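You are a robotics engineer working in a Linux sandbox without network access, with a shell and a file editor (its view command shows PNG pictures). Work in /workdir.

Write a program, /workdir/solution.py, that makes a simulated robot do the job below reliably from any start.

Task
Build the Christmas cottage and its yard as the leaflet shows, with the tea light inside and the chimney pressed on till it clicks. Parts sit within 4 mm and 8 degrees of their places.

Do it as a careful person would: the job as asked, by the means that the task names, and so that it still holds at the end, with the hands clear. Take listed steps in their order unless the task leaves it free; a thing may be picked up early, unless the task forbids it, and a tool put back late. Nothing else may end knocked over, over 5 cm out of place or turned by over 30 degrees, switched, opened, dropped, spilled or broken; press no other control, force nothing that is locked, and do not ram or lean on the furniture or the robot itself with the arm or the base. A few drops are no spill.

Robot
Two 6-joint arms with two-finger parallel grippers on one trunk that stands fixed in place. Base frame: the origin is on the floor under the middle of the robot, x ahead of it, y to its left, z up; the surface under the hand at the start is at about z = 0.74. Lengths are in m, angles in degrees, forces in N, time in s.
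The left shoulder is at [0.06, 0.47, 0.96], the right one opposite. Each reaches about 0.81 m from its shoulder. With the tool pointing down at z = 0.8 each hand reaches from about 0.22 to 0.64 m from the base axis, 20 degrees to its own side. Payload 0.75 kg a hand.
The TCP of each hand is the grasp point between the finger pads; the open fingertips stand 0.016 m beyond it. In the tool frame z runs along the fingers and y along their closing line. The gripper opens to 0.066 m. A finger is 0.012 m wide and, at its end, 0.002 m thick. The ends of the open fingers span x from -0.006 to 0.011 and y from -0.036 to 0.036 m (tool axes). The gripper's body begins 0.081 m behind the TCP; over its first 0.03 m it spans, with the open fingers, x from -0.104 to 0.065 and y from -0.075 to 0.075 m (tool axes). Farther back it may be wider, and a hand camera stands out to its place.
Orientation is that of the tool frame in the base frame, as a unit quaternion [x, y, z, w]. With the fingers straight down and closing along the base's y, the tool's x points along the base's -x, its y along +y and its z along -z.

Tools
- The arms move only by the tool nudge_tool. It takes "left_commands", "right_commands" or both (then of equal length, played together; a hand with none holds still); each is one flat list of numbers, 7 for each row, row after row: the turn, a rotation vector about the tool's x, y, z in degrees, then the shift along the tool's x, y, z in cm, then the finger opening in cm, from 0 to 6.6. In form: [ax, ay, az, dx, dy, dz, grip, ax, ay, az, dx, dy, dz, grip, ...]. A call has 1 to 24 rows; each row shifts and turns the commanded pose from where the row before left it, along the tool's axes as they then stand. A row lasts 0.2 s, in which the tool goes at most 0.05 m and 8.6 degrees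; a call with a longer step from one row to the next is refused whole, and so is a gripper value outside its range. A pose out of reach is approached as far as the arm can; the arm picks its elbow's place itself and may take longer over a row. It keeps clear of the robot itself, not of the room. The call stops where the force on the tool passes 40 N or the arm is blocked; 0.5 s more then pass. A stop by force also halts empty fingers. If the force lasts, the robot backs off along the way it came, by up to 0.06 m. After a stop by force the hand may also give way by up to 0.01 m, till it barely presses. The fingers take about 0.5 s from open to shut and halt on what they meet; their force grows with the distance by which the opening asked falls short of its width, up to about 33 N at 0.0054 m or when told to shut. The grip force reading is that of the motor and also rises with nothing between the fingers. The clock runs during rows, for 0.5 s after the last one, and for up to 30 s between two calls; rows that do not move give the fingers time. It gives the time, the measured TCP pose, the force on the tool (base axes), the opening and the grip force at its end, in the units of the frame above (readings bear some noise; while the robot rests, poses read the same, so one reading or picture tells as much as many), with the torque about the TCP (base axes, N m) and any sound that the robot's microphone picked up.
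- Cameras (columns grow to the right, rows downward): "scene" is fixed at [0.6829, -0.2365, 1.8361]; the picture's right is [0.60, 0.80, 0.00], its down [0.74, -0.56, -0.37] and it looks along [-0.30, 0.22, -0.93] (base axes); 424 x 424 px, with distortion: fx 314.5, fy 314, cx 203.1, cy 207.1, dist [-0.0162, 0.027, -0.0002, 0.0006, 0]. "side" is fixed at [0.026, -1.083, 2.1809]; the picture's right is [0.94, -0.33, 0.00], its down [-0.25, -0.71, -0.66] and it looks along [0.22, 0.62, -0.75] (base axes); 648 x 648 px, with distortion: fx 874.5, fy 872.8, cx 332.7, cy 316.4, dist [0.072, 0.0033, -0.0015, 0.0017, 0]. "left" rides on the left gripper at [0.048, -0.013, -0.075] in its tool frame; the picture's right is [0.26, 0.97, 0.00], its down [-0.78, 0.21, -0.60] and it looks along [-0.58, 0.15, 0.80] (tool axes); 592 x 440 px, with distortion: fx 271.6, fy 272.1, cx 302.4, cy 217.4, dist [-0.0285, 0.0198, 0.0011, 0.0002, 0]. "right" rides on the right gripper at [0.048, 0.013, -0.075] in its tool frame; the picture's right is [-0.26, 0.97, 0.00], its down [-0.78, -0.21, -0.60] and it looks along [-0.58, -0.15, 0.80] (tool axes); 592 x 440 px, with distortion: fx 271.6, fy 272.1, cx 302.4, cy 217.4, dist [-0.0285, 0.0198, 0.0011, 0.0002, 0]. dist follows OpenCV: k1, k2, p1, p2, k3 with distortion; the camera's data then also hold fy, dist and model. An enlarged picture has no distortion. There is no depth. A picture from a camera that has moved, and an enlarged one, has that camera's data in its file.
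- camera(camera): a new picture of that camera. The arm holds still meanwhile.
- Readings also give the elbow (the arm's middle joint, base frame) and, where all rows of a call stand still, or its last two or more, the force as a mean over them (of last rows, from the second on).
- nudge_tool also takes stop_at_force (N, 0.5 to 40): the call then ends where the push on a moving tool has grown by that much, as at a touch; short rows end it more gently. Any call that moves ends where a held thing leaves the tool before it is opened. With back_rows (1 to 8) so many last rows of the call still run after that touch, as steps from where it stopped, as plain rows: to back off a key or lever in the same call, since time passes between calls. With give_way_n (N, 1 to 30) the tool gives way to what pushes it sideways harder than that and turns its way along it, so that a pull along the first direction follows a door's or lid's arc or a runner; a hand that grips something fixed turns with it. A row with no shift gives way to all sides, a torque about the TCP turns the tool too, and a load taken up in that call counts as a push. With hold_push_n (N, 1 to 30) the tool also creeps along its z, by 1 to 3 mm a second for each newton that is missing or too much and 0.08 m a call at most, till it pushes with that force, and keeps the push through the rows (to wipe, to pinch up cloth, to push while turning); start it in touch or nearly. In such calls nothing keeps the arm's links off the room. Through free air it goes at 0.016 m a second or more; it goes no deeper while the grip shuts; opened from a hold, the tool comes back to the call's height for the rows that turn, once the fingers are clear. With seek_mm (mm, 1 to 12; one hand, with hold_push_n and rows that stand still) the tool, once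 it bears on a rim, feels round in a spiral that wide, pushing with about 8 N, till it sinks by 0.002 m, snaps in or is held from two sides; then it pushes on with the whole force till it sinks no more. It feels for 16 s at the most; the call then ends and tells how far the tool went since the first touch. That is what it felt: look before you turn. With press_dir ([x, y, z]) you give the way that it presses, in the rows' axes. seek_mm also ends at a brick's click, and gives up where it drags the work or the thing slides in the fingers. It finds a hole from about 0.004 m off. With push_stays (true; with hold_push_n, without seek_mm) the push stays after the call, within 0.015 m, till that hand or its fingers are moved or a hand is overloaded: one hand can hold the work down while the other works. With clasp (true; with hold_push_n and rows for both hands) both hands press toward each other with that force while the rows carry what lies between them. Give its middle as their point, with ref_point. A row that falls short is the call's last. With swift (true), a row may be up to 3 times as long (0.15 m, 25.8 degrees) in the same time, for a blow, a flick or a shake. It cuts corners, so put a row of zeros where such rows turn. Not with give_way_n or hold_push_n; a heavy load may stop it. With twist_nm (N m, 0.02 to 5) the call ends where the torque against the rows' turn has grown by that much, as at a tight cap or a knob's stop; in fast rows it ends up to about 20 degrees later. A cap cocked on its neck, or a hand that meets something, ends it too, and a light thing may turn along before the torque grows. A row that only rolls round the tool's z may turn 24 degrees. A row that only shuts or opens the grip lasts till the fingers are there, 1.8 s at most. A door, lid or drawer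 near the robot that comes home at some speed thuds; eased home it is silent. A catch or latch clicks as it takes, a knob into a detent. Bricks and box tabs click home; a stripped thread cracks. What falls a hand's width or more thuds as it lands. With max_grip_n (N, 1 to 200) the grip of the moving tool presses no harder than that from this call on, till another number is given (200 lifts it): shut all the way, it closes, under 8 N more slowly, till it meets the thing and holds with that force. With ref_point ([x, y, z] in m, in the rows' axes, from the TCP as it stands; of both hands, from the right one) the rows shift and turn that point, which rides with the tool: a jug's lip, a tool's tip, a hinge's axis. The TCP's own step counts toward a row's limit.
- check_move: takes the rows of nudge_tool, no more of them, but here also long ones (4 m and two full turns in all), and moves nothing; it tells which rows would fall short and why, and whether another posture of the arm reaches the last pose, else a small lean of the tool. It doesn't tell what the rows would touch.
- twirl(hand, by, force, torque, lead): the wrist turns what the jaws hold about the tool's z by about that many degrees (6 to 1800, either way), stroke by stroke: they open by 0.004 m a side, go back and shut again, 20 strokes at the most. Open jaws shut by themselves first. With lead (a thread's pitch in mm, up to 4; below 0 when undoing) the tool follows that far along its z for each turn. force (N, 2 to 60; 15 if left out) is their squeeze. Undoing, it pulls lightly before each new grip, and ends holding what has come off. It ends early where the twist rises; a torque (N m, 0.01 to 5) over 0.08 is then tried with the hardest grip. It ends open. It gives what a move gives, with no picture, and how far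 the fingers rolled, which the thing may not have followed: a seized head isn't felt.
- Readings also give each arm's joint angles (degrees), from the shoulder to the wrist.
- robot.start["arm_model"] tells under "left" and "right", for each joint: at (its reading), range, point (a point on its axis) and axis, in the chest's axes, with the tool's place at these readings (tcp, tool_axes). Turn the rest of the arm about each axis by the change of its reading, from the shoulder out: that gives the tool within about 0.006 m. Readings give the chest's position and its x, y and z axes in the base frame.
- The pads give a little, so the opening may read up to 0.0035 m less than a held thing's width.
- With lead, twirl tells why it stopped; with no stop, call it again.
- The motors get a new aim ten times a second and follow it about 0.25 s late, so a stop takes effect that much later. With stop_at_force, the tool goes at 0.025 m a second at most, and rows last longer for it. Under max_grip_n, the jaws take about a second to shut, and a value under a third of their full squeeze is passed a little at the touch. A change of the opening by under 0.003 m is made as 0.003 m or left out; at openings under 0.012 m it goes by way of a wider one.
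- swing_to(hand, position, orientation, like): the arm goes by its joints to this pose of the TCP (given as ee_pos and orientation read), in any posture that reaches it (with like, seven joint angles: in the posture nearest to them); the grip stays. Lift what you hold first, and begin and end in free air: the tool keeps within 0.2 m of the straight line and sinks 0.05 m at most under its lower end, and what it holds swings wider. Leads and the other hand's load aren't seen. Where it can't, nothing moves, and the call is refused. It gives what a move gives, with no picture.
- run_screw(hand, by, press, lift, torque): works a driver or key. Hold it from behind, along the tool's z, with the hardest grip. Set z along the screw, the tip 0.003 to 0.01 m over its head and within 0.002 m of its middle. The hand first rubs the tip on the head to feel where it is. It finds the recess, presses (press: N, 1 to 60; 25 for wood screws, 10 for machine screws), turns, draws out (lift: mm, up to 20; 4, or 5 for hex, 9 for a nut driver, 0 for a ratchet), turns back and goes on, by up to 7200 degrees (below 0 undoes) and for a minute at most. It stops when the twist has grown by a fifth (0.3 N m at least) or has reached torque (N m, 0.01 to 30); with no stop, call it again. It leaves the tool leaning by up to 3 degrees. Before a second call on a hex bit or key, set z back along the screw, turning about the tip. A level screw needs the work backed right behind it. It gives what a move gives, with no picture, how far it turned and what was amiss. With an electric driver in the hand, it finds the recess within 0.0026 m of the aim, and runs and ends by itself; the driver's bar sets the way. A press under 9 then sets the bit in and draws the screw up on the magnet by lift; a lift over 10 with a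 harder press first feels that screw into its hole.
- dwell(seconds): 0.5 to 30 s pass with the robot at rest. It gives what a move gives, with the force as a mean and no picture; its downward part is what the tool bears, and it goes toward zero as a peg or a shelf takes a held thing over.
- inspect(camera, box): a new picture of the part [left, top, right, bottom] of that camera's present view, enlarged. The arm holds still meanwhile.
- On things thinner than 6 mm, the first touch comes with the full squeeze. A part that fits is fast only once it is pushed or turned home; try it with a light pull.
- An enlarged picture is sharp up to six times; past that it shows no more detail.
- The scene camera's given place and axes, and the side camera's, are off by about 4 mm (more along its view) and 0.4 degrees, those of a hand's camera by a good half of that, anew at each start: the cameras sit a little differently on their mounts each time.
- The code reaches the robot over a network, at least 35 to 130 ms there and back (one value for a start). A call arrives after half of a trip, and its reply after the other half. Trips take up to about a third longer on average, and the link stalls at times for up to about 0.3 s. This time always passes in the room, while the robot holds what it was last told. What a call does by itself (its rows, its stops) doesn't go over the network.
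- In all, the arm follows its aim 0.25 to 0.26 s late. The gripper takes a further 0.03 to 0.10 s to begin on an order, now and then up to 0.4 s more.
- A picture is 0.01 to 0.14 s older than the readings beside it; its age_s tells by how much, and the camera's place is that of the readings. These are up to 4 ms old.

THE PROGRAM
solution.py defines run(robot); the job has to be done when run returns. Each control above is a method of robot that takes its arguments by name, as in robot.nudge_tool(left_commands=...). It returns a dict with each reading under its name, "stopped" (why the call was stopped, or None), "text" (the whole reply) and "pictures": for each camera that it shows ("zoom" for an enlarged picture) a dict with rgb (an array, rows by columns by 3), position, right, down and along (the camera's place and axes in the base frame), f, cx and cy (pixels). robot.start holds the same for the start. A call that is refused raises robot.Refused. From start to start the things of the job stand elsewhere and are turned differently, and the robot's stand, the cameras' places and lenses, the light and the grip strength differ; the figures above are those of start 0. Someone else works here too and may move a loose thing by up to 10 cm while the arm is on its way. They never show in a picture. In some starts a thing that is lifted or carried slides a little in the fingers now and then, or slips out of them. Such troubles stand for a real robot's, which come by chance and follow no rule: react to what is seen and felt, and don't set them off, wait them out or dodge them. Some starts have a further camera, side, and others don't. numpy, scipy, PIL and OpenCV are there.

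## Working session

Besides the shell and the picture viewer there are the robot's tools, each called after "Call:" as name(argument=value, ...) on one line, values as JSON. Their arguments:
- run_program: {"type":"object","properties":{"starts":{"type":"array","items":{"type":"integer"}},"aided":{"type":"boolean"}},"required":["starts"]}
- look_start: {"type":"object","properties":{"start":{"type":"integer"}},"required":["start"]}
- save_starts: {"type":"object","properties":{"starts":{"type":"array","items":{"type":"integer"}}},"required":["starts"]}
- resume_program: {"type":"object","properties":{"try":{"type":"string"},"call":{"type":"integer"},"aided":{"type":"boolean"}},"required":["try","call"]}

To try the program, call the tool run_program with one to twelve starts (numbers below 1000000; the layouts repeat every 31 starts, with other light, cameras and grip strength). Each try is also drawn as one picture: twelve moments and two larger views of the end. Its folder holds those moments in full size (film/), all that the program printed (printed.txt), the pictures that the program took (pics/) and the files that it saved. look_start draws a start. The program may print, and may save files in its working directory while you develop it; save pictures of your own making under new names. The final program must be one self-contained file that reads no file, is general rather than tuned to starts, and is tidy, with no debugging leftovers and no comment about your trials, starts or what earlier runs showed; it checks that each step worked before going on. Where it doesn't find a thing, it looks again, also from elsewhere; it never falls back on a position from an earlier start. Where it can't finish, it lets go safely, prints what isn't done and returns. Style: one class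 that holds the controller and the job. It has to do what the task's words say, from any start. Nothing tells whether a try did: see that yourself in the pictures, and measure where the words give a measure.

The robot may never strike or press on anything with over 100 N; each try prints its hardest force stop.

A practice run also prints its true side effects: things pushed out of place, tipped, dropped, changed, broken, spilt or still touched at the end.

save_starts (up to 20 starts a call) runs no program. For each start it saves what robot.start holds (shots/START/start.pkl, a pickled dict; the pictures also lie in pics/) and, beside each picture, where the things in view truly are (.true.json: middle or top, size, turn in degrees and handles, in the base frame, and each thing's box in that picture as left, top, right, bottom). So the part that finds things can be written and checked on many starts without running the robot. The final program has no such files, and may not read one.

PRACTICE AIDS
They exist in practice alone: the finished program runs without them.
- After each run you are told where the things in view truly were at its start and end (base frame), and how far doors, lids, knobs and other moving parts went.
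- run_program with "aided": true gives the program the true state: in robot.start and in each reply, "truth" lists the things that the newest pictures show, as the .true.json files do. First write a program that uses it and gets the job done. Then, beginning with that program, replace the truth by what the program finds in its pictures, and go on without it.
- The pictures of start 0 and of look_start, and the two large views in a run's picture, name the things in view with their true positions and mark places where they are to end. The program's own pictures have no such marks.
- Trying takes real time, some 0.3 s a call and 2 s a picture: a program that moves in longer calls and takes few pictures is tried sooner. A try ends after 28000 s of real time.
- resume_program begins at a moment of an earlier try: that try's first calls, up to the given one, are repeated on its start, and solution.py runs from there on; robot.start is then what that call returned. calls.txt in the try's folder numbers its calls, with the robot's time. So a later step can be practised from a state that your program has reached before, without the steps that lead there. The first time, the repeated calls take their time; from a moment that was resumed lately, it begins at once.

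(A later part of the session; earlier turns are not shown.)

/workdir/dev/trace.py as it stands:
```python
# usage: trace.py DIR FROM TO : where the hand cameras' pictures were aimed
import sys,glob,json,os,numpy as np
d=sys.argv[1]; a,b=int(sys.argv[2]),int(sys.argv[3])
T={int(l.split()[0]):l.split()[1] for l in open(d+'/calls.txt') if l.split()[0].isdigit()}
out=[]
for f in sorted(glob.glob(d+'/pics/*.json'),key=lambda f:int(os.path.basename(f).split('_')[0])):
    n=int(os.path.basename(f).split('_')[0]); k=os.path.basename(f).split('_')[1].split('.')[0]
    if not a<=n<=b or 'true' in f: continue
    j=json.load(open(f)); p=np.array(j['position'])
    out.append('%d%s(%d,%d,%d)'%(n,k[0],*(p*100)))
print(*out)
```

```bash
cd /workdir && cat src/h_job.py; cat dev/build.py; cat dev/exp19.py 2>/dev/null || ls dev src
```

```text
    # ------------------------------------------------------------ the job

    def seated(self, item, parent, spot, slack=3 * MM):
        """Whether a part is in its place."""
        error = difference(item.kind, parent.pose @ spot, item.pose)
        return not item.holder and norm(error[:2]) < slack and abs(error[2]) < 3.5 * MM and norm(error[3:]) < 6 * DEG

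    def plan_for(self, item, seat):
        return self.plan(item, ways_round(seat, PARTS[item.kind].turns), PARTS[item.kind].entry + 0.02)

    def plan_aside(self, item):
        """A plan that takes a part away from the base, to stand or lie there. A wall that lay flat could not be taken again."""
        if item.kind in PANELS and not item.holder:
            return None
        for around in ([0.45, -0.5], [0.45, -0.3], [0.4, 0.4], [0.3, -0.3], [0.3, 0.3]):
            for place in islice(self.free_places(item, np.array(around), 0.04), 1):
                level, goals = skin_of(moved(item, place))[:, 2].min(), ways_round(place, 12) * (item.kind in FLAT_FOOTED)
                for yaw in range(0, 360, 30) if item.kind not in ("tea light", "roof") else ():
                    for frame in ways_round(flat(0, 0, 0, yaw) @ pose(turn(X * (104 if "tree" in item.kind else 92) * DEG)), 4):
                        lying = moved(item, frame)
                        goals.append(shifted(frame, np.r_[(place[:3, 3] - middle_of(lying))[:2],
                                                          level - skin_of(lying)[:, 2].min()]))
                plan = self.plan(item, goals, 0.04, final=False)
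                if plan:
                    return plan
        return None

    def bring(self, item, planner):
        """Gets a part into the hand that can take it to its goal, and gives the last link of the plan, if there is one."""
        def sound(plan):
            return plan and abs(plan.start.grip.lean) <= 5

        for _ in range(8):
            plan = planner()
            racked = any(item is other for other in self.borne_by(self.things["rack"]))
            if racked and not sound(plan) and self.draw_rack(lambda: sound(planner())):
                self.locate(item)
                continue
            if not plan and (item.holder or item.kind not in PANELS or item.pose[2, 2] > 0.98):
                return None
            if not plan:
                self.scoop(item)
            elif not item.holder:
                self.take(item, plan.start)
            elif plan.meeting:
                self.hand_over(item, plan.meeting)
            elif not plan.stopover:
                return plan.end
            elif plan.board:
                self.fit_in(item, plan.board, plan.end)
            else:
                self.set_down(item, plan.end)
        raise Trouble(f"the {item.name} doesn't get into a useful grip")

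    def recover(self):
        """After some trouble: blames the grips, takes the hands up out of the work, and makes sure of the robot's command."""
        for arm in self.arms.values():
            if arm.load:
                arm.load.setbacks += 1
                arm.load.faults[arm.load.grip.way] += 1
            with suppress(Trouble):                           # slow fingers may only now show that they are empty
                if self.fast(arm.load):
                    self.let_go(arm, arm.load.grip.opening, self.things["roof"])
                if gap(self.bulk(arm, arm.tool), self.others(arm.load), 0.015) < 0.015 or not arm.synced:
                    path = self.raised(arm, next(self.exits(arm, arm.tool, 0.008)), arm.tool[2, 3] + 0.05)
                    self.follow(arm, path[1:] or path, 0.015, free=False)
            if not arm.synced:
                with suppress(Trouble):
                    self.swing(arm, tool_at(arm.hand, arm.joints))

    def persist(self, step, *arguments):
        """Tries a step till it says that it is done; a board that has been lost is found again first."""
        reason = "it doesn't stay done"
        for _ in range(TRIES):
            try:
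                for board in map(self.things.get, BOARDS):
                    for index in range(len(OUTLOOKS)):
                        if not board.sure:
                            self.find_board(board, self.outlook(index))
                if step(*arguments):
                    return
            except Trouble as trouble:
                reason = trouble
                self.log("TROUBLE", trouble)
                self.recover()
                self.doubt()
        raise Trouble(reason)

    def build(self, name, parent, spot):
        """Does one step of the leaflet; tells whether the part is now in its place.

        The roof, which no hole guides, is judged more strictly.
        """
        item, parent, slack = self.things[name], self.things[parent], (2 if name == "roof" else 3) * MM
        self.empty_hands(item)
        self.locate(parent)
        if self.fast(item):
            self.put(item, parent.pose @ spot, SEATED, parent)
            item.sure = True
        self.locate(item)
        if not self.seated(item, parent, spot, slack):
            if name == "roof" and self.clicked and self.seated(item, parent, spot, 0.015):
                self.slide_roof(item, parent, spot)
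            elif link := self.bring(item, lambda: self.plan_for(item, parent.pose @ spot)):
                self.fit_in(item, parent, link)
            else:
                self.make_room(item, parent.pose @ spot)
        if name == "chimney" and not self.clicked and self.seated(item, parent, spot):
            self.press_home(item, parent)
        item.done = self.seated(item, parent, spot, slack) and (name != "chimney" or self.clicked)
        if item.done:
            self.put(item, item.pose, SEATED, parent)
        return item.done

    def lay_aside(self, item):
        """Puts a part out of the way."""
        self.empty_hands(item)
        self.locate(item)
        self.log("ASIDE", item.name)
        link = self.bring(item, lambda: self.plan_aside(item))
        if not link:
            item.sure = bool(item.holder)
            raise Trouble(f"no grip gets hold of the {item.name}")
        self.set_down(item, link)
        return True

    def empty_hands(self, kept=None):
        """Puts down whatever else a hand still holds."""
        for arm in self.arms.values():
            if arm.load and arm.load is not kept:
                self.lay_aside(arm.load)
        return True

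    def hindrances(self, item, seat):
        """As few loose neighbours of a part or of its seat as have to go for it to be taken there."""
        others = [other for other in map(self.things.get, ("snowman", "lamp") + LOOSE)
                  if not (item.holder or other is item or other.done) and gap([other], [item, moved(item, seat)], 0.2) < 0.2]
        frames, needed = [other.pose for other in others], []
        for other in others:
            other.pose = NOWHERE
        for other, frame in zip(others, frames) if others and self.plan_for(item, seat) else ():
            other.pose = frame
            if not self.plan_for(item, seat):
                other.pose = NOWHERE
                needed.append(other)
        for other, frame in zip(others, frames):
            other.pose = frame
        return needed

    def within_reach(self, item, seat, shift):
        """Whether a hand could set a part into its seat, were the base slid by that much."""
        kind = PARTS[item.kind]
        with supposing(self.family(self.things["base"]), shift):
            return any(self.easiest(arm, item, ways_round(shifted(seat, shift), kind.turns), grip, kind.entry + 0.02)
                       for grip in kind.grips for arm in self.arms.values())

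    def make_room(self, item, seat):
        """For a part that can't be taken to its seat: slides the base, or lays aside what hinders, or else the part itself."""
        shift = self.best_shift(BOARDS[1:] + LOOSE, lambda shift: all(
            self.within_reach(item, seat, shift + [0.008, miss, 0]) for miss in (0.012, -0.012)))
        if norm(shift) <= 0.05 * self.within_reach(item, seat, 0 * Z) or not self.slide(self.things["base"], shift):
            self.lay_aside(next(filter(self.plan_aside, self.hindrances(item, seat)), item))

    def hemmed_in(self, shift):
        """The loose parts that the cottage would put out of reach before their turn, were the base slid by that much."""
        base, room, items = self.things["base"], self.fixed, []
        seats, built = {"base": shifted(base.pose, shift)}, []
        with supposing([base], shift):
            for name, parent, spot in STEPS:
                item, seats[name] = self.things[name], seats[parent] @ spot
                if name in LOOSE[1:] and gap([item], built + [base], 0.1) < 0.1:
                    self.fixed = room + built
                    plan = self.plan_for(item, seats[name])
                    if not plan or plan.start.cost > 5:
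                        items.append(item)
                built.append(thing(item.kind, seats[name]))
        self.fixed = room
        return items

    def borne_by(self, board):
        """The things that stand on a board, or lie well within its edges."""
        inner = board.shape.highs[0, :2] - 0.02
        return [item for item in self.things.values() if item is not board and not item.holder
                and (item.parent is board or np.all(np.abs(carry(inverse(board.pose), middle_of(item)))[:2] < inner))]

    def in_the_way(self, board, shift, names):
        """Those of these things that a board would come too near, were it slid by that much."""
        swept, borne = [moved(board, shifted(board.pose, share * shift)) for share in (1, 0.75, 0.5, 0.25)], self.borne_by(board)
        return (item for item in self.others(*borne) if item.name in names
                and gap(swept, [item], 0.012) < np.clip(gap([board], [item], 0.012) - 2 * MM, -5 * MM, 0.01))

    def best_shift(self, names, useful=lambda shift: True):
        """The useful shift that takes the base past these things, as near as can be to where both hands reach all of it."""
        base, table = self.things["base"], self.fixed[0].shape.solids[0]
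        near = table.low[0] - 0.005 - holes_of(base)[:, 0].min()  # pressing on a seat must not tip the base over the edge
        ideal = np.array([max(near, 0.375), 0.04, base.pose[2, 3]]) - base.pose[:3, 3]
        steps = sorted(lattice((0.01 * X, 20), (0.01 * Y, 12)), key=lambda step: (step[0] < 0, norm(step * [1.5, 1, 1])))
        free = (ideal + step for step in steps if step[0] > -0.035 and not any(self.in_the_way(base, ideal + step, names)))
        return next(filter(useful, free), 0 * Z)

    def clear_way(self):
        """Lays aside the loose parts that lean on the base, keep it from being slid, or would be hemmed in by it."""
        base, loose = self.things["base"], [self.things[name] for name in LOOSE]
        for item in loose[1:]:
            with suppress(Trouble):
                self.locate(item)
        shift, free = self.best_shift(BOARDS[1:] + LOOSE), self.best_shift(BOARDS[1:])
        shift = free if norm(free - shift) > 0.025 else shift * (norm(shift) > 0.025)
        leaning = [item for item in loose[1:] if gap([base], [item], 0.003) < 0.003]
        awkward = {item.name: item for item in (*leaning, *self.in_the_way(base, shift, LOOSE), *self.hemmed_in(shift))}
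        for item in awkward.values():
            if self.plan_aside(item):
                with suppress(Trouble):
                    self.persist(self.lay_aside, item)

    def hold_on(self, board, shift):
        """How a hand can slide a board by that much: by the base's ring, or with a corner of the shut fingertips in a hole."""
        def free(hold):
            stages = [arm_things(hold.arm.hand, shifted(hold.tool, share * shift), hold.opening) for share in (0, 0.5, 1)]
            return (gap(stages[0], borne, 0.008) >= 0.008 and gap(stages[0][2:], [board], 0.008) >= 0.008
                    and gap(sum(stages, []), self.others(board, self.fixed[0], *borne), 0.01) >= 0.01)

        way, borne, holds = unit(shift), self.borne_by(board), []
        for arm, spin, tilt in product([arm for arm in self.arms.values() if not arm.load], range(0, 360, 15), (0, 15, 28, 38)):
            if board.name == "base":
                tool = shifted(board.pose @ flat(0, 35), -0.003 * way) @ grip_pose(Z * 5 * MM * np.sin(tilt * DEG), 0, spin, tilt)
                holds.append(Record(arm=arm, tool=tool, opening=WIDE, hole=0 * Z,
                                    cost=((tilt - 15) / 25) ** 2 + 3 * norm(np.cross(tool[:3, 1], way)) ** 2))
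            tool = board.pose @ grip_pose(0 * Z, 0, spin, tilt) @ flat(-6, 0)
            holds += [Record(arm=arm, tool=shifted(tool, hole - MM * way), opening=0.035, hole=hole,
                             cost=5 + ((tilt - 38) / 10) ** 2 + 8 * norm(unit(hole) - way) ** 2
                             + 12 * norm(unit(tool[:3, 2] * [1, 1, 0]) + way) ** 2)
                      for hole in holes_of(board) if tilt and hole @ way > 0]
        for hold in holds:
            hold.cost += self.strain(hold.arm, shifted(hold.tool, 0.05 * Z), hold.tool, shifted(hold.tool, shift))
        return next((hold for hold in sorted(holds, key=lambda hold: hold.cost) if hold.cost < np.inf and free(hold)), None)

    def slide(self, board, whole):
        """Slides a board by one stroke of a shift; tells whether a hand could get at it."""
        self.log("drag", board.name, board.pose[:3, 3] * 1e3, whole * 1e3)
        for stroke in (0.07, 0.03):
            shift = whole / np.ceil(norm(whole) / stroke)
            if hold := self.hold_on(board, shift):
                break
        else:
            return False
        arm, within, by_ring = hold.arm, inverse(board.pose) @ hold.tool, not hold.hole.any()
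        arm.grip = hold.opening
        self.travel(arm, shifted(hold.tool, 0.05 * Z), room=[hold.tool, shifted(hold.tool, shift)])
        self.confirm([arm], [board])
        arm.grip = WIDE if by_ring else 0
        for height, pace in ((0.015, 0.015), (0.005, 0.01), (-0.001, 0.005)):
            self.move(arm, shifted(board.pose @ within, height * Z), pace, free=height > 0)
        if by_ring:
            self.set_grip(arm, 0, max_grip_n=25)
        else:
            self.press(arm, arm.aim, TOW_FORCE, 0 * Z)
            self.log("TOW", arm.hand, hold.cost, hold.tool[:3, 2], hold.hole * 1e3, twist_between(board.pose @ within, arm.tool) * U)
        for item in self.borne_by(board):
            item.parent = item.parent or board
        for item in map(self.things.get, LOOSE):
            item.sure &= item.done or gap([board], [item], 0.012) >= 0.012
        start, gone = arm.tool, 0 * Z
        goal = shifted(start, -(0.003 if by_ring else TOW_FORCE / 460) * Z)
        for _ in range(2):                                    # a second pull makes up for the arm's giving way
            if norm(shift - gone) > 0.004 and (arm.opening > 0.04 or not by_ring):
                path, goal = self.line(arm, goal, shifted(goal, shift - gone), 0.007), shifted(goal, shift - gone)
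                if self.follow(arm, path, 0.012, free=False)["stopped"]:
                    break
                gone = (arm.tool - start)[:3, 3] * [1, 1, 0] - 0.004 * unit(shift)
                self.log("stroke", shift * 1e3, twist_between(start, arm.tool) * U)
        veer = np.cross(hold.hole, gone) / (hold.hole @ hold.hole + 0.3 * board.shape.radius ** 2)
        self.relocate(board, twisted(board.pose, np.r_[gone - np.cross(veer, hold.hole), veer] * [1, 1, 0, 0, 0, 1]), ROUGHLY)
        self.set_grip(arm, WIDE if by_ring else 0)
        self.move(arm, shifted(arm.tool, 0.015 * Z), pace=0.01, free=False)
        arm.grip = hold.opening
        self.move(arm, shifted(arm.tool, 0.05 * Z), rest=2)
        self.confirm([arm], [board])
        return True

    def draw_base(self, slack=0.025):
        """Slides the base a stroke toward where both hands reach all of it; tells whether there is no more to do."""
        shift = self.best_shift(BOARDS[1:] + LOOSE)
        return norm(shift) < slack or not self.slide(self.things["base"], shift)

    def draw_rack(self, useful):
        """Slides the rack a stroke nearer, but never far from its place, if that would be useful; tells whether it did."""
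        rack = self.things["rack"]
        if self.rack_home is None:
            self.rack_home = rack.pose
        shift = (self.rack_home @ flat(-12, -39) - rack.pose)[:3, 3] * [1, 1, 0]
        if shift[0] > -0.008 or any(self.in_the_way(rack, shift, BOARDS[:2] + LOOSE)):
            return False
        with supposing([rack] + self.borne_by(rack), shift + 0.015 * unit(shift)):
            worthwhile = useful()
        return worthwhile and self.slide(rack, shift)

    def review(self):
        """Looks the whole work over from both sides, and notes which parts don't show in their places."""
        base, shares = self.things["base"], {}
        parts = self.family(base)[1:]
        for arm in self.arms.values():
            if self.watch_from(self.viewpoints(arm, self.family(base), base.pose[:3, 3] + 0.03 * Z, 0.3, elevation=50)):
                for item in parts:
                    self.unsettle(item, 1)
                for name, share in self.observe(self.enlarge(self.shoot(arm.hand), skin_of(base)), self.family(base)).items():
                    shares[name] = max(share, shares.get(name, 0))
        for name, parent, spot in STEPS:
            item = self.things[name]
            self.log("REVIEW", name, shares.get(name, -1.0), difference(item.kind, self.things[parent].pose @ spot, item.pose) * U)
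            item.sure = shares.get(name, 1) > 0.4
            item.done = item.sure and self.seated(item, self.things[parent], spot)
        return True

    def assemble(self):
        self.survey()
        self.log("SURVEYED")
        for _ in range(3):
            self.clear_way()
            with suppress(Trouble):
                self.persist(self.draw_base)
        for _ in range(2):
            for due in accumulate(LEAFLET):
                for step in self.left_of(due):
                    with suppress(Trouble):
                        self.persist(self.build, *step)
                for step in self.left_of(due):
                    self.persist(self.build, *step)
            self.persist(self.review)
            if not self.left_of(STEPS):
                break

    def left_of(self, steps):
        return [step for step in steps if step[0] not in self.things or not self.things[step[0]].done]

    def finish(self):
        """Puts down what the hands still hold, and takes them clear."""
        with suppress(Trouble):
            self.persist(self.empty_hands)
        for arm in self.arms.values():
            if arm.load:
                with suppress(Trouble):
                    self.release(arm)
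        for arm in [*self.arms.values()] * 2:
            with suppress(Trouble):
                self.withdraw(arm)

    def work(self):
        try:
            self.assemble()
        except Trouble as trouble:
            print(f"Stopped: {trouble}.")
        finally:
            self.finish()
            missing = [name for name, _, _ in self.left_of(STEPS)]
            print(f"Not in place: {', '.join(missing)}." if missing else "The cottage and its yard are built.")
import sys,glob,ast
src=''.join(open(f).read()+'\n'*(f.split('/')[-1][0] in 'efg') for f in sorted(glob.glob('/workdir/src/*.py')))
out='/workdir/solution.py'
if len(sys.argv)>1 and not sys.argv[1].startswith('/'):
    src+='\n'+open('/workdir/dev/devkit.py').read()+'\n'+open('/workdir/dev/'+sys.argv[1]+'.py').read()
else:
    if len(sys.argv)>1: out=sys.argv[1]
    drop={k for n in ast.walk(ast.parse(src)) if isinstance(n,ast.Expr) and isinstance(n.value,ast.Call) and ast.unparse(n.value.func) in('self.log','self.note') for k in range(n.lineno,n.end_lineno+1)}
    src='\n'.join(l for k,l in enumerate(src.split('\n'),1) if k not in drop).rstrip()+'\n\n\ndef run(robot):\n    Builder(robot).work()\n'
open(out,'w').write(src.rstrip()+'\n')
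compile(src,'solution.py','exec')
CAP=1900
def body(b): b.work()
```

```bash
cd /workdir && export OMP_NUM_THREADS=1 && R=runs/055_start; dev/show v/a.png 4 300 ${R}186/pics/928_zoom.png ${R}186/pics/964_zoom.png ${R}186/pics/1059_zoom.png ${R}231/pics/949_zoom.png ${R}231/pics/1051_zoom.png ${R}231/pics/1105_zoom.png ${R}145/pics/464_zoom.png ${R}145/pics/510_zoom.png ${R}159/pics/461_zoom.png ${R}159/pics/463_zoom.png ${R}159/pics/520_zoom.png ${R}159/pics/522_zoom.png ${R}150/pics/286_zoom.png ${R}150/pics/300_left.png ${R}150/pics/301_right.png ${R}150/pics/318_zoom.png
```

```text
(no output)
```

View /workdir/v/a.png

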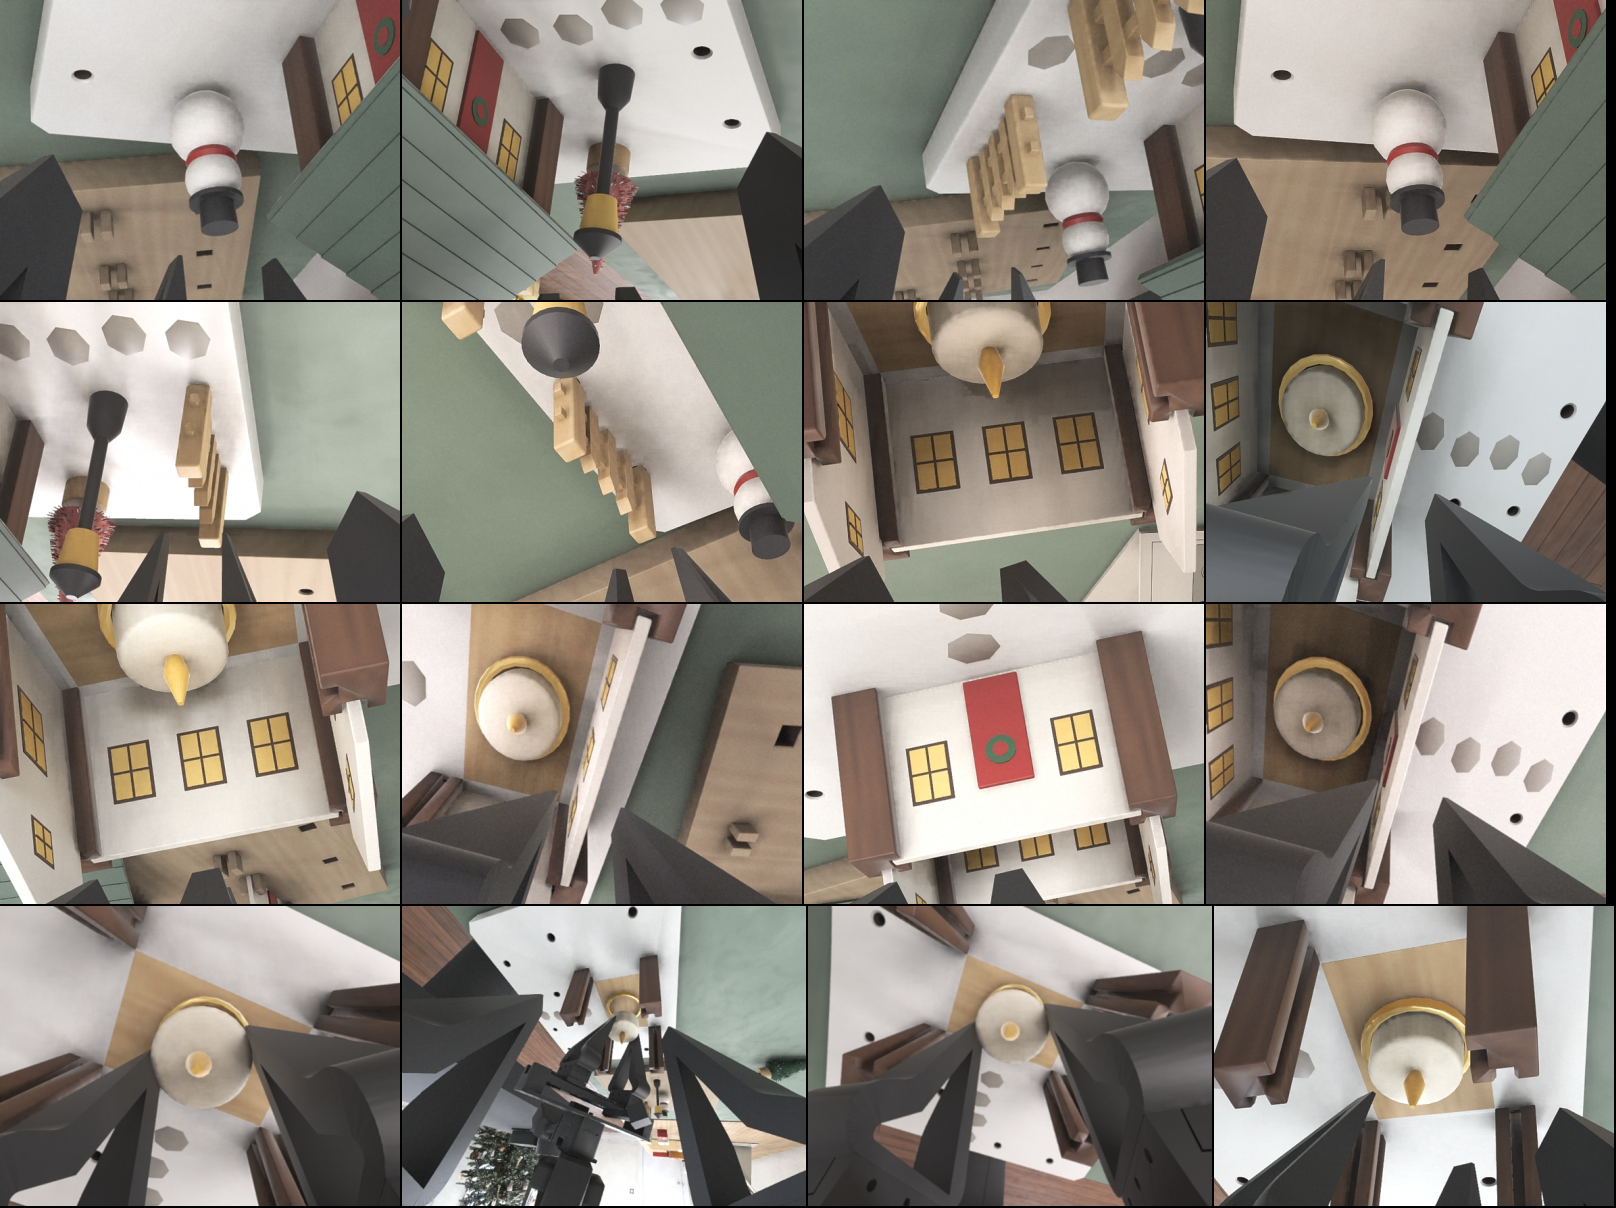

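```bash
cd /workdir && for d in runs/055_*; do echo $d $(grep swing $d/calls.txt | awk '{print $1"@"$2}'); done; sed -n 1,150p src/e_plan.py; cat dev/devkit.py
```

```text
runs/055_start145 6@2.0 7@3.6
runs/055_start146 6@2.4 7@4.1
runs/055_start147 6@1.9 7@3.4
runs/055_start148 6@2.4 7@4.0
runs/055_start150 6@2.4 7@4.2
runs/055_start158 6@2.0 7@3.6
runs/055_start159 6@1.8 7@3.6
runs/055_start186 6@2.5 7@4.3
runs/055_start187 6@1.9 7@3.8
runs/055_start188 6@2.1 7@3.6
runs/055_start231 6@2.0 7@4.3 511@837.2
runs/055_start245 6@2.1 7@3.8
    # ------------------------------------------------------------ planning ways

    def partner(self, arm):
        return next(other for other in self.arms.values() if other is not arm)

    def strain(self, arm, *tools):
        """How awkward some postures are: infinite where the arm can't take them, or not one after the other."""
        total, last = 0, None
        for joints in (self.joints_to(arm, tool) for tool in tools):
            if joints is None or np.any(joints < JOINT_LOW) or np.any(joints > JOINT_HIGH):
                return np.inf
            _, _, elbow, _, wrist, roll = joints / DEG
            if last is not None and abs(roll - last) > 90:
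                return np.inf
            total, last = total + (max(55 - elbow, 0) / 20) ** 2 + (max(35 - wrist, 0) / 20) ** 2, roll
        return total

    def bulk(self, arm, tool):
        """The arm with its load, were its tool there."""
        load = [thing(arm.load.kind, tool @ arm.load.hold)] if arm.load else []
        return arm_things(arm.hand, tool, max(arm.opening, arm.grip)) + load

    def obstacles(self, arm):
        other = self.partner(arm)
        return self.others(arm.load) + arm_things(other.hand, other.tool, other.opening)

    def passable(self, arm, path, margin):
        """Whether a path keeps a margin from everything; near its ends the margin is less."""
        obstacles, tools = self.obstacles(arm), [self.true_tool(arm, joints) for joints in path]
        gone = np.cumsum([0] + [norm(twist_between(*pair) * [1, 1, 1, 0.12, 0.12, 0.12]) for pair in pairwise(tools)])
        ends = [max(gap(self.bulk(arm, tool), obstacles, margin), 0) - 3 * MM for tool in (tools[0], tools[-1])]
        needed = np.minimum(margin, np.minimum(ends[0] + 8 * margin * gone, ends[1] + 8 * margin * (gone[-1] - gone)))
        return all(gap(self.bulk(arm, tool), obstacles, need) >= need for tool, need in zip(tools, needed) if need > 0)

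    def raised(self, arm, path, height):
        """A path led on up to a height, drawn in toward the shoulder as far as the reach demands."""
        tool, path = self.true_tool(arm, path[-1]), list(path)
        inward = unit((shoulder(arm.hand) - tool[:3, 3]) * [1, 1, 0])
        while tool[2, 3] < height:
            options = [shifted(tool, 0.02 * Z + inward * step) for step in np.arange(0, 0.05, 0.004)]
            tool = next((option for option in options if self.strain(arm, option) < np.inf
                         and norm(self.joints_to(arm, option) - path[-1]) < 2), None)
            if tool is None:
                break
            path.append(self.joints_to(arm, tool))
        return path

    def exits(self, arm, tool, margin):
        """Short straight paths from a pose to where the arm can rise freely; the last of them stays where it is."""
        for shift in [0 * Z] + [distance * way for distance in (0.03, 0.06, 0.1) for way in (-tool[:3, 2], -X, X, -Y, Y)]:
            stages = [shifted(tool, share * shift) for share in np.linspace(0, 1, 1 + round(norm(shift) / 0.01))]
            if self.strain(arm, *stages[1:]) < np.inf:
                path = [self.joints_to(arm, stage) for stage in stages]
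                if self.passable(arm, self.raised(arm, path, stages[-1][2, 3] + 0.09), margin):
                    yield path
        yield [self.joints_to(arm, tool)]

    def route(self, arm, goal, margin):
        """A free path of the joints to a pose of the tool, or None."""
        def joined(first, second):
            for detour, height in product(([], [self.joints_to(arm, self.rest_pose(arm))]), (0, 0.88, 0.93, 0.98, 1.03, 1.08)):
                path, last = self.raised(arm, first, height), self.raised(arm, second, height)[::-1]
                for joints in detour + last[:1]:
                    span = joints - path[-1]
                    count = int(max(norm(span[:3]) / (3 * DEG), norm(span[3:]) / (6 * DEG))) + 1
                    path += [path[-1] + span * (index + 1) / count for index in range(count)]
                if self.passable(arm, path + last[1:], margin):
                    return path[1:] + last[1:]
            return None

        path = joined([arm.joints], [self.joints_to(arm, goal)])
        for ends in () if path else product(islice(self.exits(arm, arm.tool, margin), 2),
                                            islice(self.exits(arm, goal, margin), 1)):
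            path = path or joined(*ends)
        return path

    def rest_pose(self, arm):
        return pose(DOWN, [0.25, 0.36 * SIDE[arm.hand], 1.04])

    def travel(self, arm, goal, alone=False, room=()):
        """Takes the tool to a pose. The other arm makes way if it is near the path, or near these further poses."""
        if self.joints_to(arm, goal) is None:
            raise Trouble("a place is out of reach")
        other = self.partner(arm)
        path = self.route(arm, goal, 0.025)
        if not alone and (not path or any(gap(self.bulk(arm, tool), self.bulk(other, other.tool), 0.03) < 0.03
                                          for tool in (goal, *room))):
            if not self.withdraw(other) and self.withdraw(arm):
                self.withdraw(other)
            path = self.route(arm, goal, 0.025)
        for margin in (0.02, 0.012, 0.005):
            path = path or self.route(arm, goal, margin)
        if not path:
            raise NoWay("there is no free way")
        if self.follow(arm, path, rest=2)["stopped"]:
            raise Trouble("the arm was stopped on its way")

    def withdraw(self, arm):
        """Takes an arm out of the way; tells whether it could go."""
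        with suppress(NoWay):
            self.travel(arm, self.rest_pose(arm), alone=True)
            return True
        return False

    def settle(self, arm, goal, slack, tries=4):
        """Corrects the tool till its pads are within some slack of their goal."""
        for _ in range(tries):
            error = lever(arm.tool[:3, :3] @ PADS) @ twist_between(arm.tool, goal)
            if norm(error[:3]) < slack and norm(error[3:]) < 1.5 * DEG:
                break
            self.move(arm, goal)

    def viewpoints(self, arm, items, target, distance, axis=None, busy=(), elevation=35):
        """Poses from which a hand sees some things, if it can be along a level axis, each with its cost."""
        rows = np.vstack([np.c_[carry(item.pose, item.shape.patches[::4, :3]), item.shape.patches[::4, 3:6] @ item.pose[:3, :3].T]
                          for item in items])
        choices, views = [], []
        for azimuth in range(0, 360, 15):
            askew = 0 if axis is None else 2 * (1 - abs(turn(Z * azimuth * DEG)[:, 0] @ unit(axis * [1, 1, 0])))
            for slope in (25, 35, 47, 60):
                for scale in (1, 1.3, 1.6, 2):
                    tool = eye_pose(arm, target, distance * scale, slope, azimuth)
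                    choices.append((self.strain(arm, tool) + askew + ((slope - elevation) / 35) ** 2 + 2 * (scale - 1), tool))
        others = self.others(*map(self.things.get, {item.name for item in items})) + list(busy)
        for cost, tool in sorted(choices, key=lambda choice: choice[0]):
            if cost >= min([view.cost + 1.5 for view in views] + [12]):
                break
            if gap(arm_things(arm.hand, tool, WIDE), others + items, 0.03) >= 0.03:
                eye = (tool @ arm.lens)[:3, 3]
                rays = rows[:, :3] - eye
                weight = np.maximum(-(unit(rays) * rows[:, 3:]).sum(1), 0) / (0.02 + norm(rows[:, :3] - target))
                hidden = np.average(cast(others, eye, unit(rays))[0] < norm(rays) - 2 * MM, weights=weight + 1e-12)
                views.append(Record(arm=arm, tool=tool, cost=cost + 6 * hidden))
        return views

    def watch_from(self, views, alone=False):
        """Takes a hand to the best of these viewpoints to which there is a way. Gives its arm, or None."""
        for view in sorted(views, key=lambda view: view.cost)[:8]:
            if not alone or self.route(view.arm, view.tool, 0.02):
                view.arm.grip = WIDE
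                self.travel(view.arm, view.tool, alone)
                return view.arm
        return None

    # ------------------------------------------------------------ planning grips

    def held_grip(self, item):
        return altered(item.grip, pose=inverse(item.hold))

    def easiest(self, arm, item, frames, grip, rise, bound=12):
import pickle,time,os,traceback
np.set_printoptions(precision=2,suppress=True,linewidth=200)
U=np.array([1e3]*3+[1/DEG]*3)
def draw(view,things,targets=None,scale=1,spacing=3):
    im=cv2.resize(np.clip(view.rgb[...,::-1],0,255).astype(np.uint8),None,fx=scale,fy=scale,interpolation=cv2.INTER_CUBIC)
    e=outline(view,things,targets or things,spacing)
    if not len(e.points): return im
    off,sure=find_edges(view,e,2.5)
    for p,o,s in zip(project(view,e.points),off,sure):
        c=(0,255,0) if s>0.1 and abs(o)<1.6 else (255,0,255)
        q=np.round((p+0.5)*scale-0.5).astype(int); im[max(q[1],0):q[1]+1+(scale>1),max(q[0],0):q[0]+1+(scale>1)]=c
    return im
CAP=1450
def yaw_of(f): return np.arctan2(f[1,0],f[0,0])
class Counted:
    def __init__(s,robot): s.r=robot; s.start=robot.start; s.Refused=robot.Refused; s.n=0; s.truth={}; s.t=0; s.last=robot.start
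    def __getattr__(s,name):
        f=getattr(s.r,name)
        def call(**k):
            s.n+=1
            if s.n>CAP: raise RuntimeError('call cap')
            r=f(**k); s.t=r.get('time_s',s.t); s.last=r; return r
        return call
class Dev(Builder):
    def __init__(s,robot):
        s.logf=open('log.txt','w'); s.notes=[]; s.moves=[]; s.k=0; s.t0=time.time(); s.keep=True
        if {'left','right'}<=set(robot.start.get('pictures') or ()): super().__init__(Counted(robot))
        else: s.robot=Counted(robot)
    def log(s,*a):
        print('[%d %.0fs]'%(s.robot.n,s.robot.t),*[('%.2f'%x if isinstance(x,float) else x) for x in a],file=s.logf,flush=True)
    def note(s,t): s.notes=getattr(s,'notes',[])+[t]
    def send(s,arm,aims,rest=0,**o):
        before=(arm.aim.copy(),arm.joints.copy()); r=super().send(arm,aims,rest,**o)
        s.moves.append((arm.hand,before,aims,arm.aim.copy(),arm.joints.copy(),o,r['stopped'],s.robot.n))
        return r
    def seek(s,shots,item):
        before=item.pose; s.notes=[]; got=super().seek(shots,item)
        if s.notes:
            s.log('  seek#%d'%s.k,item.name,*s.notes,*(['->',difference(item.kind,before,item.pose)*U] if got else [])); s.notes=[]
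            V=[s.aimed(h).views[-1] for h in shots]; cv2.imwrite('see/%03d.jpg'%s.k,np.hstack([draw(v,s.others(),[item])[:min(u.size[1] for u in V)] for v in V]),[1,90]); s.k+=1
        return got
    def build(s,name,*a):
        if getattr(s,'current','')!=name: s.current=name; s.log('=====',name,'%.0fs real'%(time.time()-s.t0))
        ok=super().build(name,*a)
        if ok: s.save(name)
        return ok
    def survey(s):
        super().survey(); s.save('survey')
    def draw_base(s,*a):
        ok=super().draw_base(*a); s.save('drag'); return ok
    def review(s):
        s.current='review'; s.log('=====','review'); return super().review()
    def finish(s):
        s.save('finish'); s.log('GAVE UP' if s.left_of(STEPS) else 'ALL DONE',[x[0] for x in s.left_of(STEPS)]); super().finish()
    def recover(s):
        s.save('trouble'); super().recover()
    def doubt(s):
        s.log('  doubt'); super().doubt()
    def read(s,r):
        extra=[l for l in r['text'].split('\n') if not l.startswith(('time_s','left_','right_','chest','head pan','left joints','right joints','stops so far'))]
        if s.robot.n and extra: s.log('  reply',extra,*([r['left_ft_force'],r['right_ft_force']] if r['stopped'] else []))
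        return super().read(r)
    def hand_over(s,item,meeting):
        super().hand_over(item,meeting); s.log('passed',item.name)
    def fit(s,shot,targets,others=None):
        r=super().fit(shot,targets,others); s.lastfit=(r,targets); s.fits=getattr(s,'fits',[])[-5:]+[(r,targets)]; return r
    def correct(s,slopes,expected,change,left):
        s.lastfit=next(f for f in s.fits if f[0].slopes is slopes); super().correct(slopes,expected,change,left)
    def observe(s,shot,targets,others=None):
        got=super().observe(shot,targets,others); r,T=s.lastfit; d=r.change.reshape(-1,6)*U
        s.log('  see#%d'%s.k,shot.camera[0],'sur %.1f'%np.sqrt(r.change@np.linalg.solve(r.expected,r.change)),' '.join('%s%s:%d/%d(%.1f)'%('' if got.get(t.name,0)>=.55 else '~',t.name[:4]+t.name[-1]*t.name[-1].isdigit(),f,n,norm(x[:3])) for t,f,n,x in zip(T,r.found,r.seen,d) if n>=12 and (t.holder or t.name in BOARDS or t.name==getattr(s,'current','') or f<.55*n)),
              ' '.join('!%s:%.2f'%(t.name,got[t.name]) for t in targets if not any(t is u for u in T) and t.name in got))
        if s.keep:
            s.aimed(shot); os.makedirs('see',exist_ok=True)
            cv2.imwrite('see/%03d.jpg'%s.k,np.hstack([draw(v,others+targets if others else s.others(),targets)[:min(u.size[1] for u in shot.views)] for v in shot.views]),[1,90])
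            if len(shot.views)>1 and shot.arm:
                v=shot.views[-1]; s.dump('see/%03d.pkl'%s.k,Record(view=Record(**{**vars(v),'rgb':cv2.imencode('.jpg',v.rgb.astype(np.uint8),[1,96])[1]}),things={n:moved(t,t.pose) for n,t in s.things.items()},fixed=s.fixed,held=[t.name for t in s.things.values() if t.holder]))
        s.k+=1
        return got
    def plan(s,item,*a,**k):
        t=time.process_time(); p=super().plan(item,*a,**k); tl=lambda g:'%d/r%d'%(np.degrees(np.arctan2(-g.pose[2,0],-g.pose[2,2])),g.rank)
        if p and not hasattr(p,'end'): s.log('PLAN',item.name,'%.1fs'%(time.process_time()-t),'makeshift',p.start.arm.hand,tl(p.start.grip),'lean',p.start.grip.lean,float(p.start.cost)); return p
        s.log('PLAN',item.name,'%.1fs'%(time.process_time()-t),*(('start',p.start.arm.hand,tl(p.start.grip),float(p.start.cost),'end',p.end.arm.hand,tl(p.end.grip),float(p.end.cost),'meet %s %.1f'%(tl(p.meeting.grip),p.meeting.cost) if p.meeting else 'STOP' if p.stopover else '','%s = %.1f'%((p.end.frame[:3,3]*1e3).round(),p.cost)) if p else ('none',)))
        return p
    def pinpoint(s,item):
        before=item.pose; shots=super().pinpoint(item); s.aimed(shots[-1]); os.makedirs('see',exist_ok=True)
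        cv2.imwrite('see/pin%03d.jpg'%s.k,np.hstack([draw(h.views[-1],s.others(),[item])[:424] for h in shots]),[1,90])
        s.log('PIN#%d'%s.k,item.name,item.sure,middle_of(item)*1e3,'tilt %.0f'%np.degrees(np.arccos(item.pose[2,2].clip(-1,1))),*getattr(s,'notes',[])); s.notes=[]
        s.k+=1
        if not item.sure: s.pin=(item.name,before,shots); s.save('pin'); del s.pin
        return shots
    def dump(s,path,obj):
        class P(pickle.Pickler):
            def persistent_id(p,o): return 'marks' if isinstance(o,np.ndarray) and o.ndim==2 and o.shape[1]==14 else next((k for k,v in SHAPES.items() if v is o),None) if isinstance(o,Record) and hasattr(o,'solids') else None
        with open(path,'wb') as f: P(f).dump(obj)
    def save(s,name):
        for a in s.arms.values(): a.view=None
        s.dump('cp_%s_%d.pkl'%(name.replace(' ',''),s.robot.n),(s.robot.n,{k:v for k,v in vars(s).items() if k not in('robot','logf','fits','lastfit')+('moves',)*(name!='end')}))
    def restore(s,path):
        class Up(pickle.Unpickler):
            def persistent_load(p,k): return SHAPES.get(k)
        n,d=Up(open(path,'rb')).load(); d.pop('t0'); vars(s).update(d); s.robot.n=n
def truths(reply):
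    t=reply.get('truth') or []
    return t['things'] if isinstance(t,dict) else t
def run(robot):
    b=Dev(robot)
    try: body(b)
    except Exception: traceback.print_exc(file=b.logf); print('EXC')
    b.save('end')
```

```bash
cd /workdir && export OMP_NUM_THREADS=1 && python - <<'E'
L=[l.split() for l in open('runs/055_start150/calls.txt')]
p=0;line=[];pic=0
for n,t,_,k in L:
    t=float(t)
    if k in('camera','inspect'):
        if line and len(line)>2: print(*line)
        line=['%s@%d:'%(n,t)]
    else: line.append('%.1f'%(t-p))
    p=t
E
python dev/trace.py runs/055_start231 525 600; P=runs/055_start231/pics; ls -v $P | awk -F_ '$1>=536 && $1<=570' | grep png | tr '\n' ' '
```

```text
5@0: 1.7 1.8
12@4: 26.0 3.8
27@76: 7.9 4.5
31@88: 6.0 2.6
37@98: 8.5 2.4
41@109: 5.9 1.4
47@117: 8.4 3.0
56@134: 8.3 4.0
60@147: 5.8 2.4
68@162: 1.6 1.0 1.3 1.8 3.1 1.2 1.4 1.5 1.4
80@180: 1.7 1.3 1.3 1.2 3.5 1.7 2.0 1.7
89@195: 6.0 2.4
93@204: 1.5 1.2 1.3 1.0 1.4 1.5 1.4 5.5 1.9 5.9 4.2
111@233: 1.6 1.4 1.3 1.2 1.3
118@240: 1.7 2.2
124@245: 6.2 4.9
128@256: 1.4 1.1 1.2 1.5 1.6 1.4 8.6 1.6 5.7 4.5 5.9 2.5
147@296: 1.5 1.3 1.0 1.4 1.3 1.4
155@304: 1.7 2.4
161@309: 6.0 2.1
165@317: 1.5 1.2 1.2 1.5 1.6 1.5 5.6 4.0 6.5 5.4 5.5 4.9
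184@360: 1.7 1.0 1.1 1.4 1.3
191@367: 1.8 2.5
197@372: 6.3 2.8
201@381: 1.4 1.1 1.0 1.5 1.6 1.4 5.6 3.6 2.5
217@404: 1.6 1.5 1.2 1.3 1.2
224@411: 1.7 2.2
230@415: 11.3 1.6
234@428: 1.4 1.3 1.2 2.1 1.6 1.5 8.0 2.2 5.6 5.4 4.3 6.0 1.5
256@475: 3.2 1.3 1.6 1.5 1.2 2.1 1.6 1.6 1.1 1.8 1.5 1.9
272@496: 3.6 1.2 1.3 1.2 1.5 1.0
282@507: 3.3 2.4
291@520: 1.5 1.2 1.1 1.4 1.6 1.5 7.5 4.6 5.6 3.7 5.8 1.3
310@560: 1.8 1.9 2.8 1.4
316@568: 1.7 1.5 1.4 1.5 1.4 1.3
324@577: 1.7 2.4
333@588: 1.8 1.0 1.0 1.6 1.9 1.4 5.6 5.9 0.8
349@611: 1.7 1.4 1.6 1.3
355@618: 1.7 1.4 1.5 1.4 1.4
362@625: 1.7 2.3
368@630: 6.2 1.5
372@638: 1.4 1.2 1.3 1.4 1.7 1.4 6.2 3.0 5.9 4.8 6.0 3.0
391@679: 2.3 1.1 2.2 1.2
399@686: 4.6 1.7 1.4 1.4 1.3
406@697: 1.7 2.3
412@701: 6.3 5.2
416@713: 1.5 1.0 1.1 1.4 1.6 1.5 8.0 2.4 5.9 5.4 1.5 5.9 1.3
438@758: 5.4 1.4 1.9 1.2 1.2
447@770: 4.2 1.4 1.5 1.4 1.2
454@780: 1.8 2.3
460@784: 6.4 2.5
464@794: 5.8 0.8
470@801: 7.4 3.8
474@812: 1.4 1.3 1.2 1.5 1.8 1.5 5.6 3.4 3.1
490@836: 2.1 1.5 2.0 1.2 1.3 1.4
500@846: 5.7 2.2
506@855: 8.0 5.6 4.0
511@872: 1.6 1.3 1.2 1.6 1.8 1.4 7.7 2.8 5.6 2.4 5.9 3.4
530@912: 1.7 1.1 1.2 1.6 1.2
537@919: 2.1 2.4
543@924: 8.4 3.0 4.9
548@941: 2.9 1.2 1.3 1.4 1.2 1.9 2.2
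557@954: 15.4 3.2
561@972: 2.6 1.2 1.1 1.4 1.8 1.4 18.7 2.5 5.5 1.6 4.1
579@1017: 2.4 1.2 1.4 1.5 1.8
588@1026: 6.0 4.5 5.9 2.2
599@1048: 1.9 1.3 1.2 1.2 1.3
606@1055: 1.8 2.3
612@1059: 17.7 5.4 0.8
617@1084: 1.7 1.3 1.3 1.4 1.6 1.5 15.4 3.6 6.6 5.4 1.2
635@1127: 1.8 1.1 1.2 1.3 1.2 1.2
643@1135: 2.1 2.3
649@1140: 9.8 1.6 5.5 1.5
655@1159: 1.8 1.1 1.4 1.4 2.1 1.4 6.7 5.4 2.3 5.7 1.4
673@1193: 2.5 1.3 1.2 1.2 1.3
680@1200: 1.9 2.0
686@1205: 12.5 5.5 3.2
691@1226: 1.6 1.2 1.0 1.5 1.6 1.4 10.2 2.5 6.2 5.4 1.0
709@1263: 1.7 1.2 1.3 1.6 1.3
718@1271: 4.6 2.3
727@1284: 1.5 1.2 1.3 1.4 1.9 1.4 6.6 4.0 5.9 5.5 4.8 5.7 3.1
747@1331: 1.7 1.2 1.3 1.4 1.3
754@1338: 2.3 2.2
760@1343: 6.5 5.5 1.6
765@1357: 1.6 1.2 1.3 1.4 1.7 1.4 7.1 3.3 5.7 4.0 5.8 2.0
784@1397: 1.8 1.4 1.2 1.3 1.2
791@1404: 2.7 2.2
800@1416: 1.7 1.2 1.0 1.5 1.8 1.4 6.8 2.1 6.4 4.6 5.9 2.0
819@1455: 1.8 1.2 1.4 1.5 1.0
826@1462: 2.2 2.6
832@1468: 14.6 5.5 1.8
837@1490: 1.6 1.3 1.2 1.4 1.7 1.4 7.8 1.1 4.3
852@1514: 1.3 1.3 1.5 1.4 2.1
861@1523: 5.8 5.7 2.4
871@1539: 2.0 1.0 1.3 1.2 1.3
881@1548: 1.8 2.1
887@1553: 6.4 1.4
891@1561: 1.6 1.2 1.1 1.4 1.7 1.4 5.9 0.8 5.5 5.4 0.9 5.9 1.0
911@1597: 1.8 1.0 1.3 1.2
922@1608: 2.2 2.3
928@1613: 8.3 1.6 5.5 2.2
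934@1631: 7.3 0.8 5.5 2.6
525l(38,-1,94) 526z(38,-1,94) 529l(34,26,96) 530z(34,26,96) 534l(50,42,96) 535z(50,42,96) 536s(25,-26,231) 537z(25,-26,231) 540l(52,20,93) 541z(52,20,93) 556l(59,40,94) 557z(59,40,94) 560l(37,34,95) 561z(37,34,95) 562s(25,-26,231) 563z(25,-26,231) 565l(50,29,92) 566z(50,29,92) 576r(10,-4,101) 577l(31,6,99) 578z(10,-4,101) 579z(31,6,99) 581r(10,-4,101) 582z(10,-4,101) 583l(31,6,97) 584z(31,6,97) 590r(10,-4,101) 591l(31,5,95) 595r(10,-4,101) 596z(10,-4,101) 597l(31,5,99) 598z(31,5,99) 600l(31,6,99)
536_scene.png 537_zoom.png 540_left.png 541_zoom.png 556_left.png 557_zoom.png 560_left.png 561_zoom.png 562_scene.png 563_zoom.png 565_left.png 566_zoom.png 
```

```bash
cd /workdir && P=runs/055_start231/pics; dev/show v/a.png 4 300 $P/537_zoom.png $P/540_left.png $P/556_left.png $P/557_zoom.png $P/561_zoom.png $P/563_zoom.png $P/566_zoom.png $P/598_zoom.png; sed -n 498,516p runs/055_start231/calls.txt | tr '\n' ';'
```

```text
498 815.6 s nudge_tool;499 815.7 s camera;500 815.8 s inspect;501 817.2 s nudge_tool;502 818.4 s nudge_tool;503 819.6 s nudge_tool;504 821.0 s nudge_tool;505 822.8 s nudge_tool;506 824.2 s nudge_tool;507 830.0 s nudge_tool;508 832.0 s nudge_tool;509 834.1 s nudge_tool;510 836.4 s nudge_tool;511 837.2 s swing_to;512 843.3 s nudge_tool;513 847.9 s nudge_tool;514 848.0 s camera;515 848.2 s inspect;516 854.1 s nudge_tool;
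```

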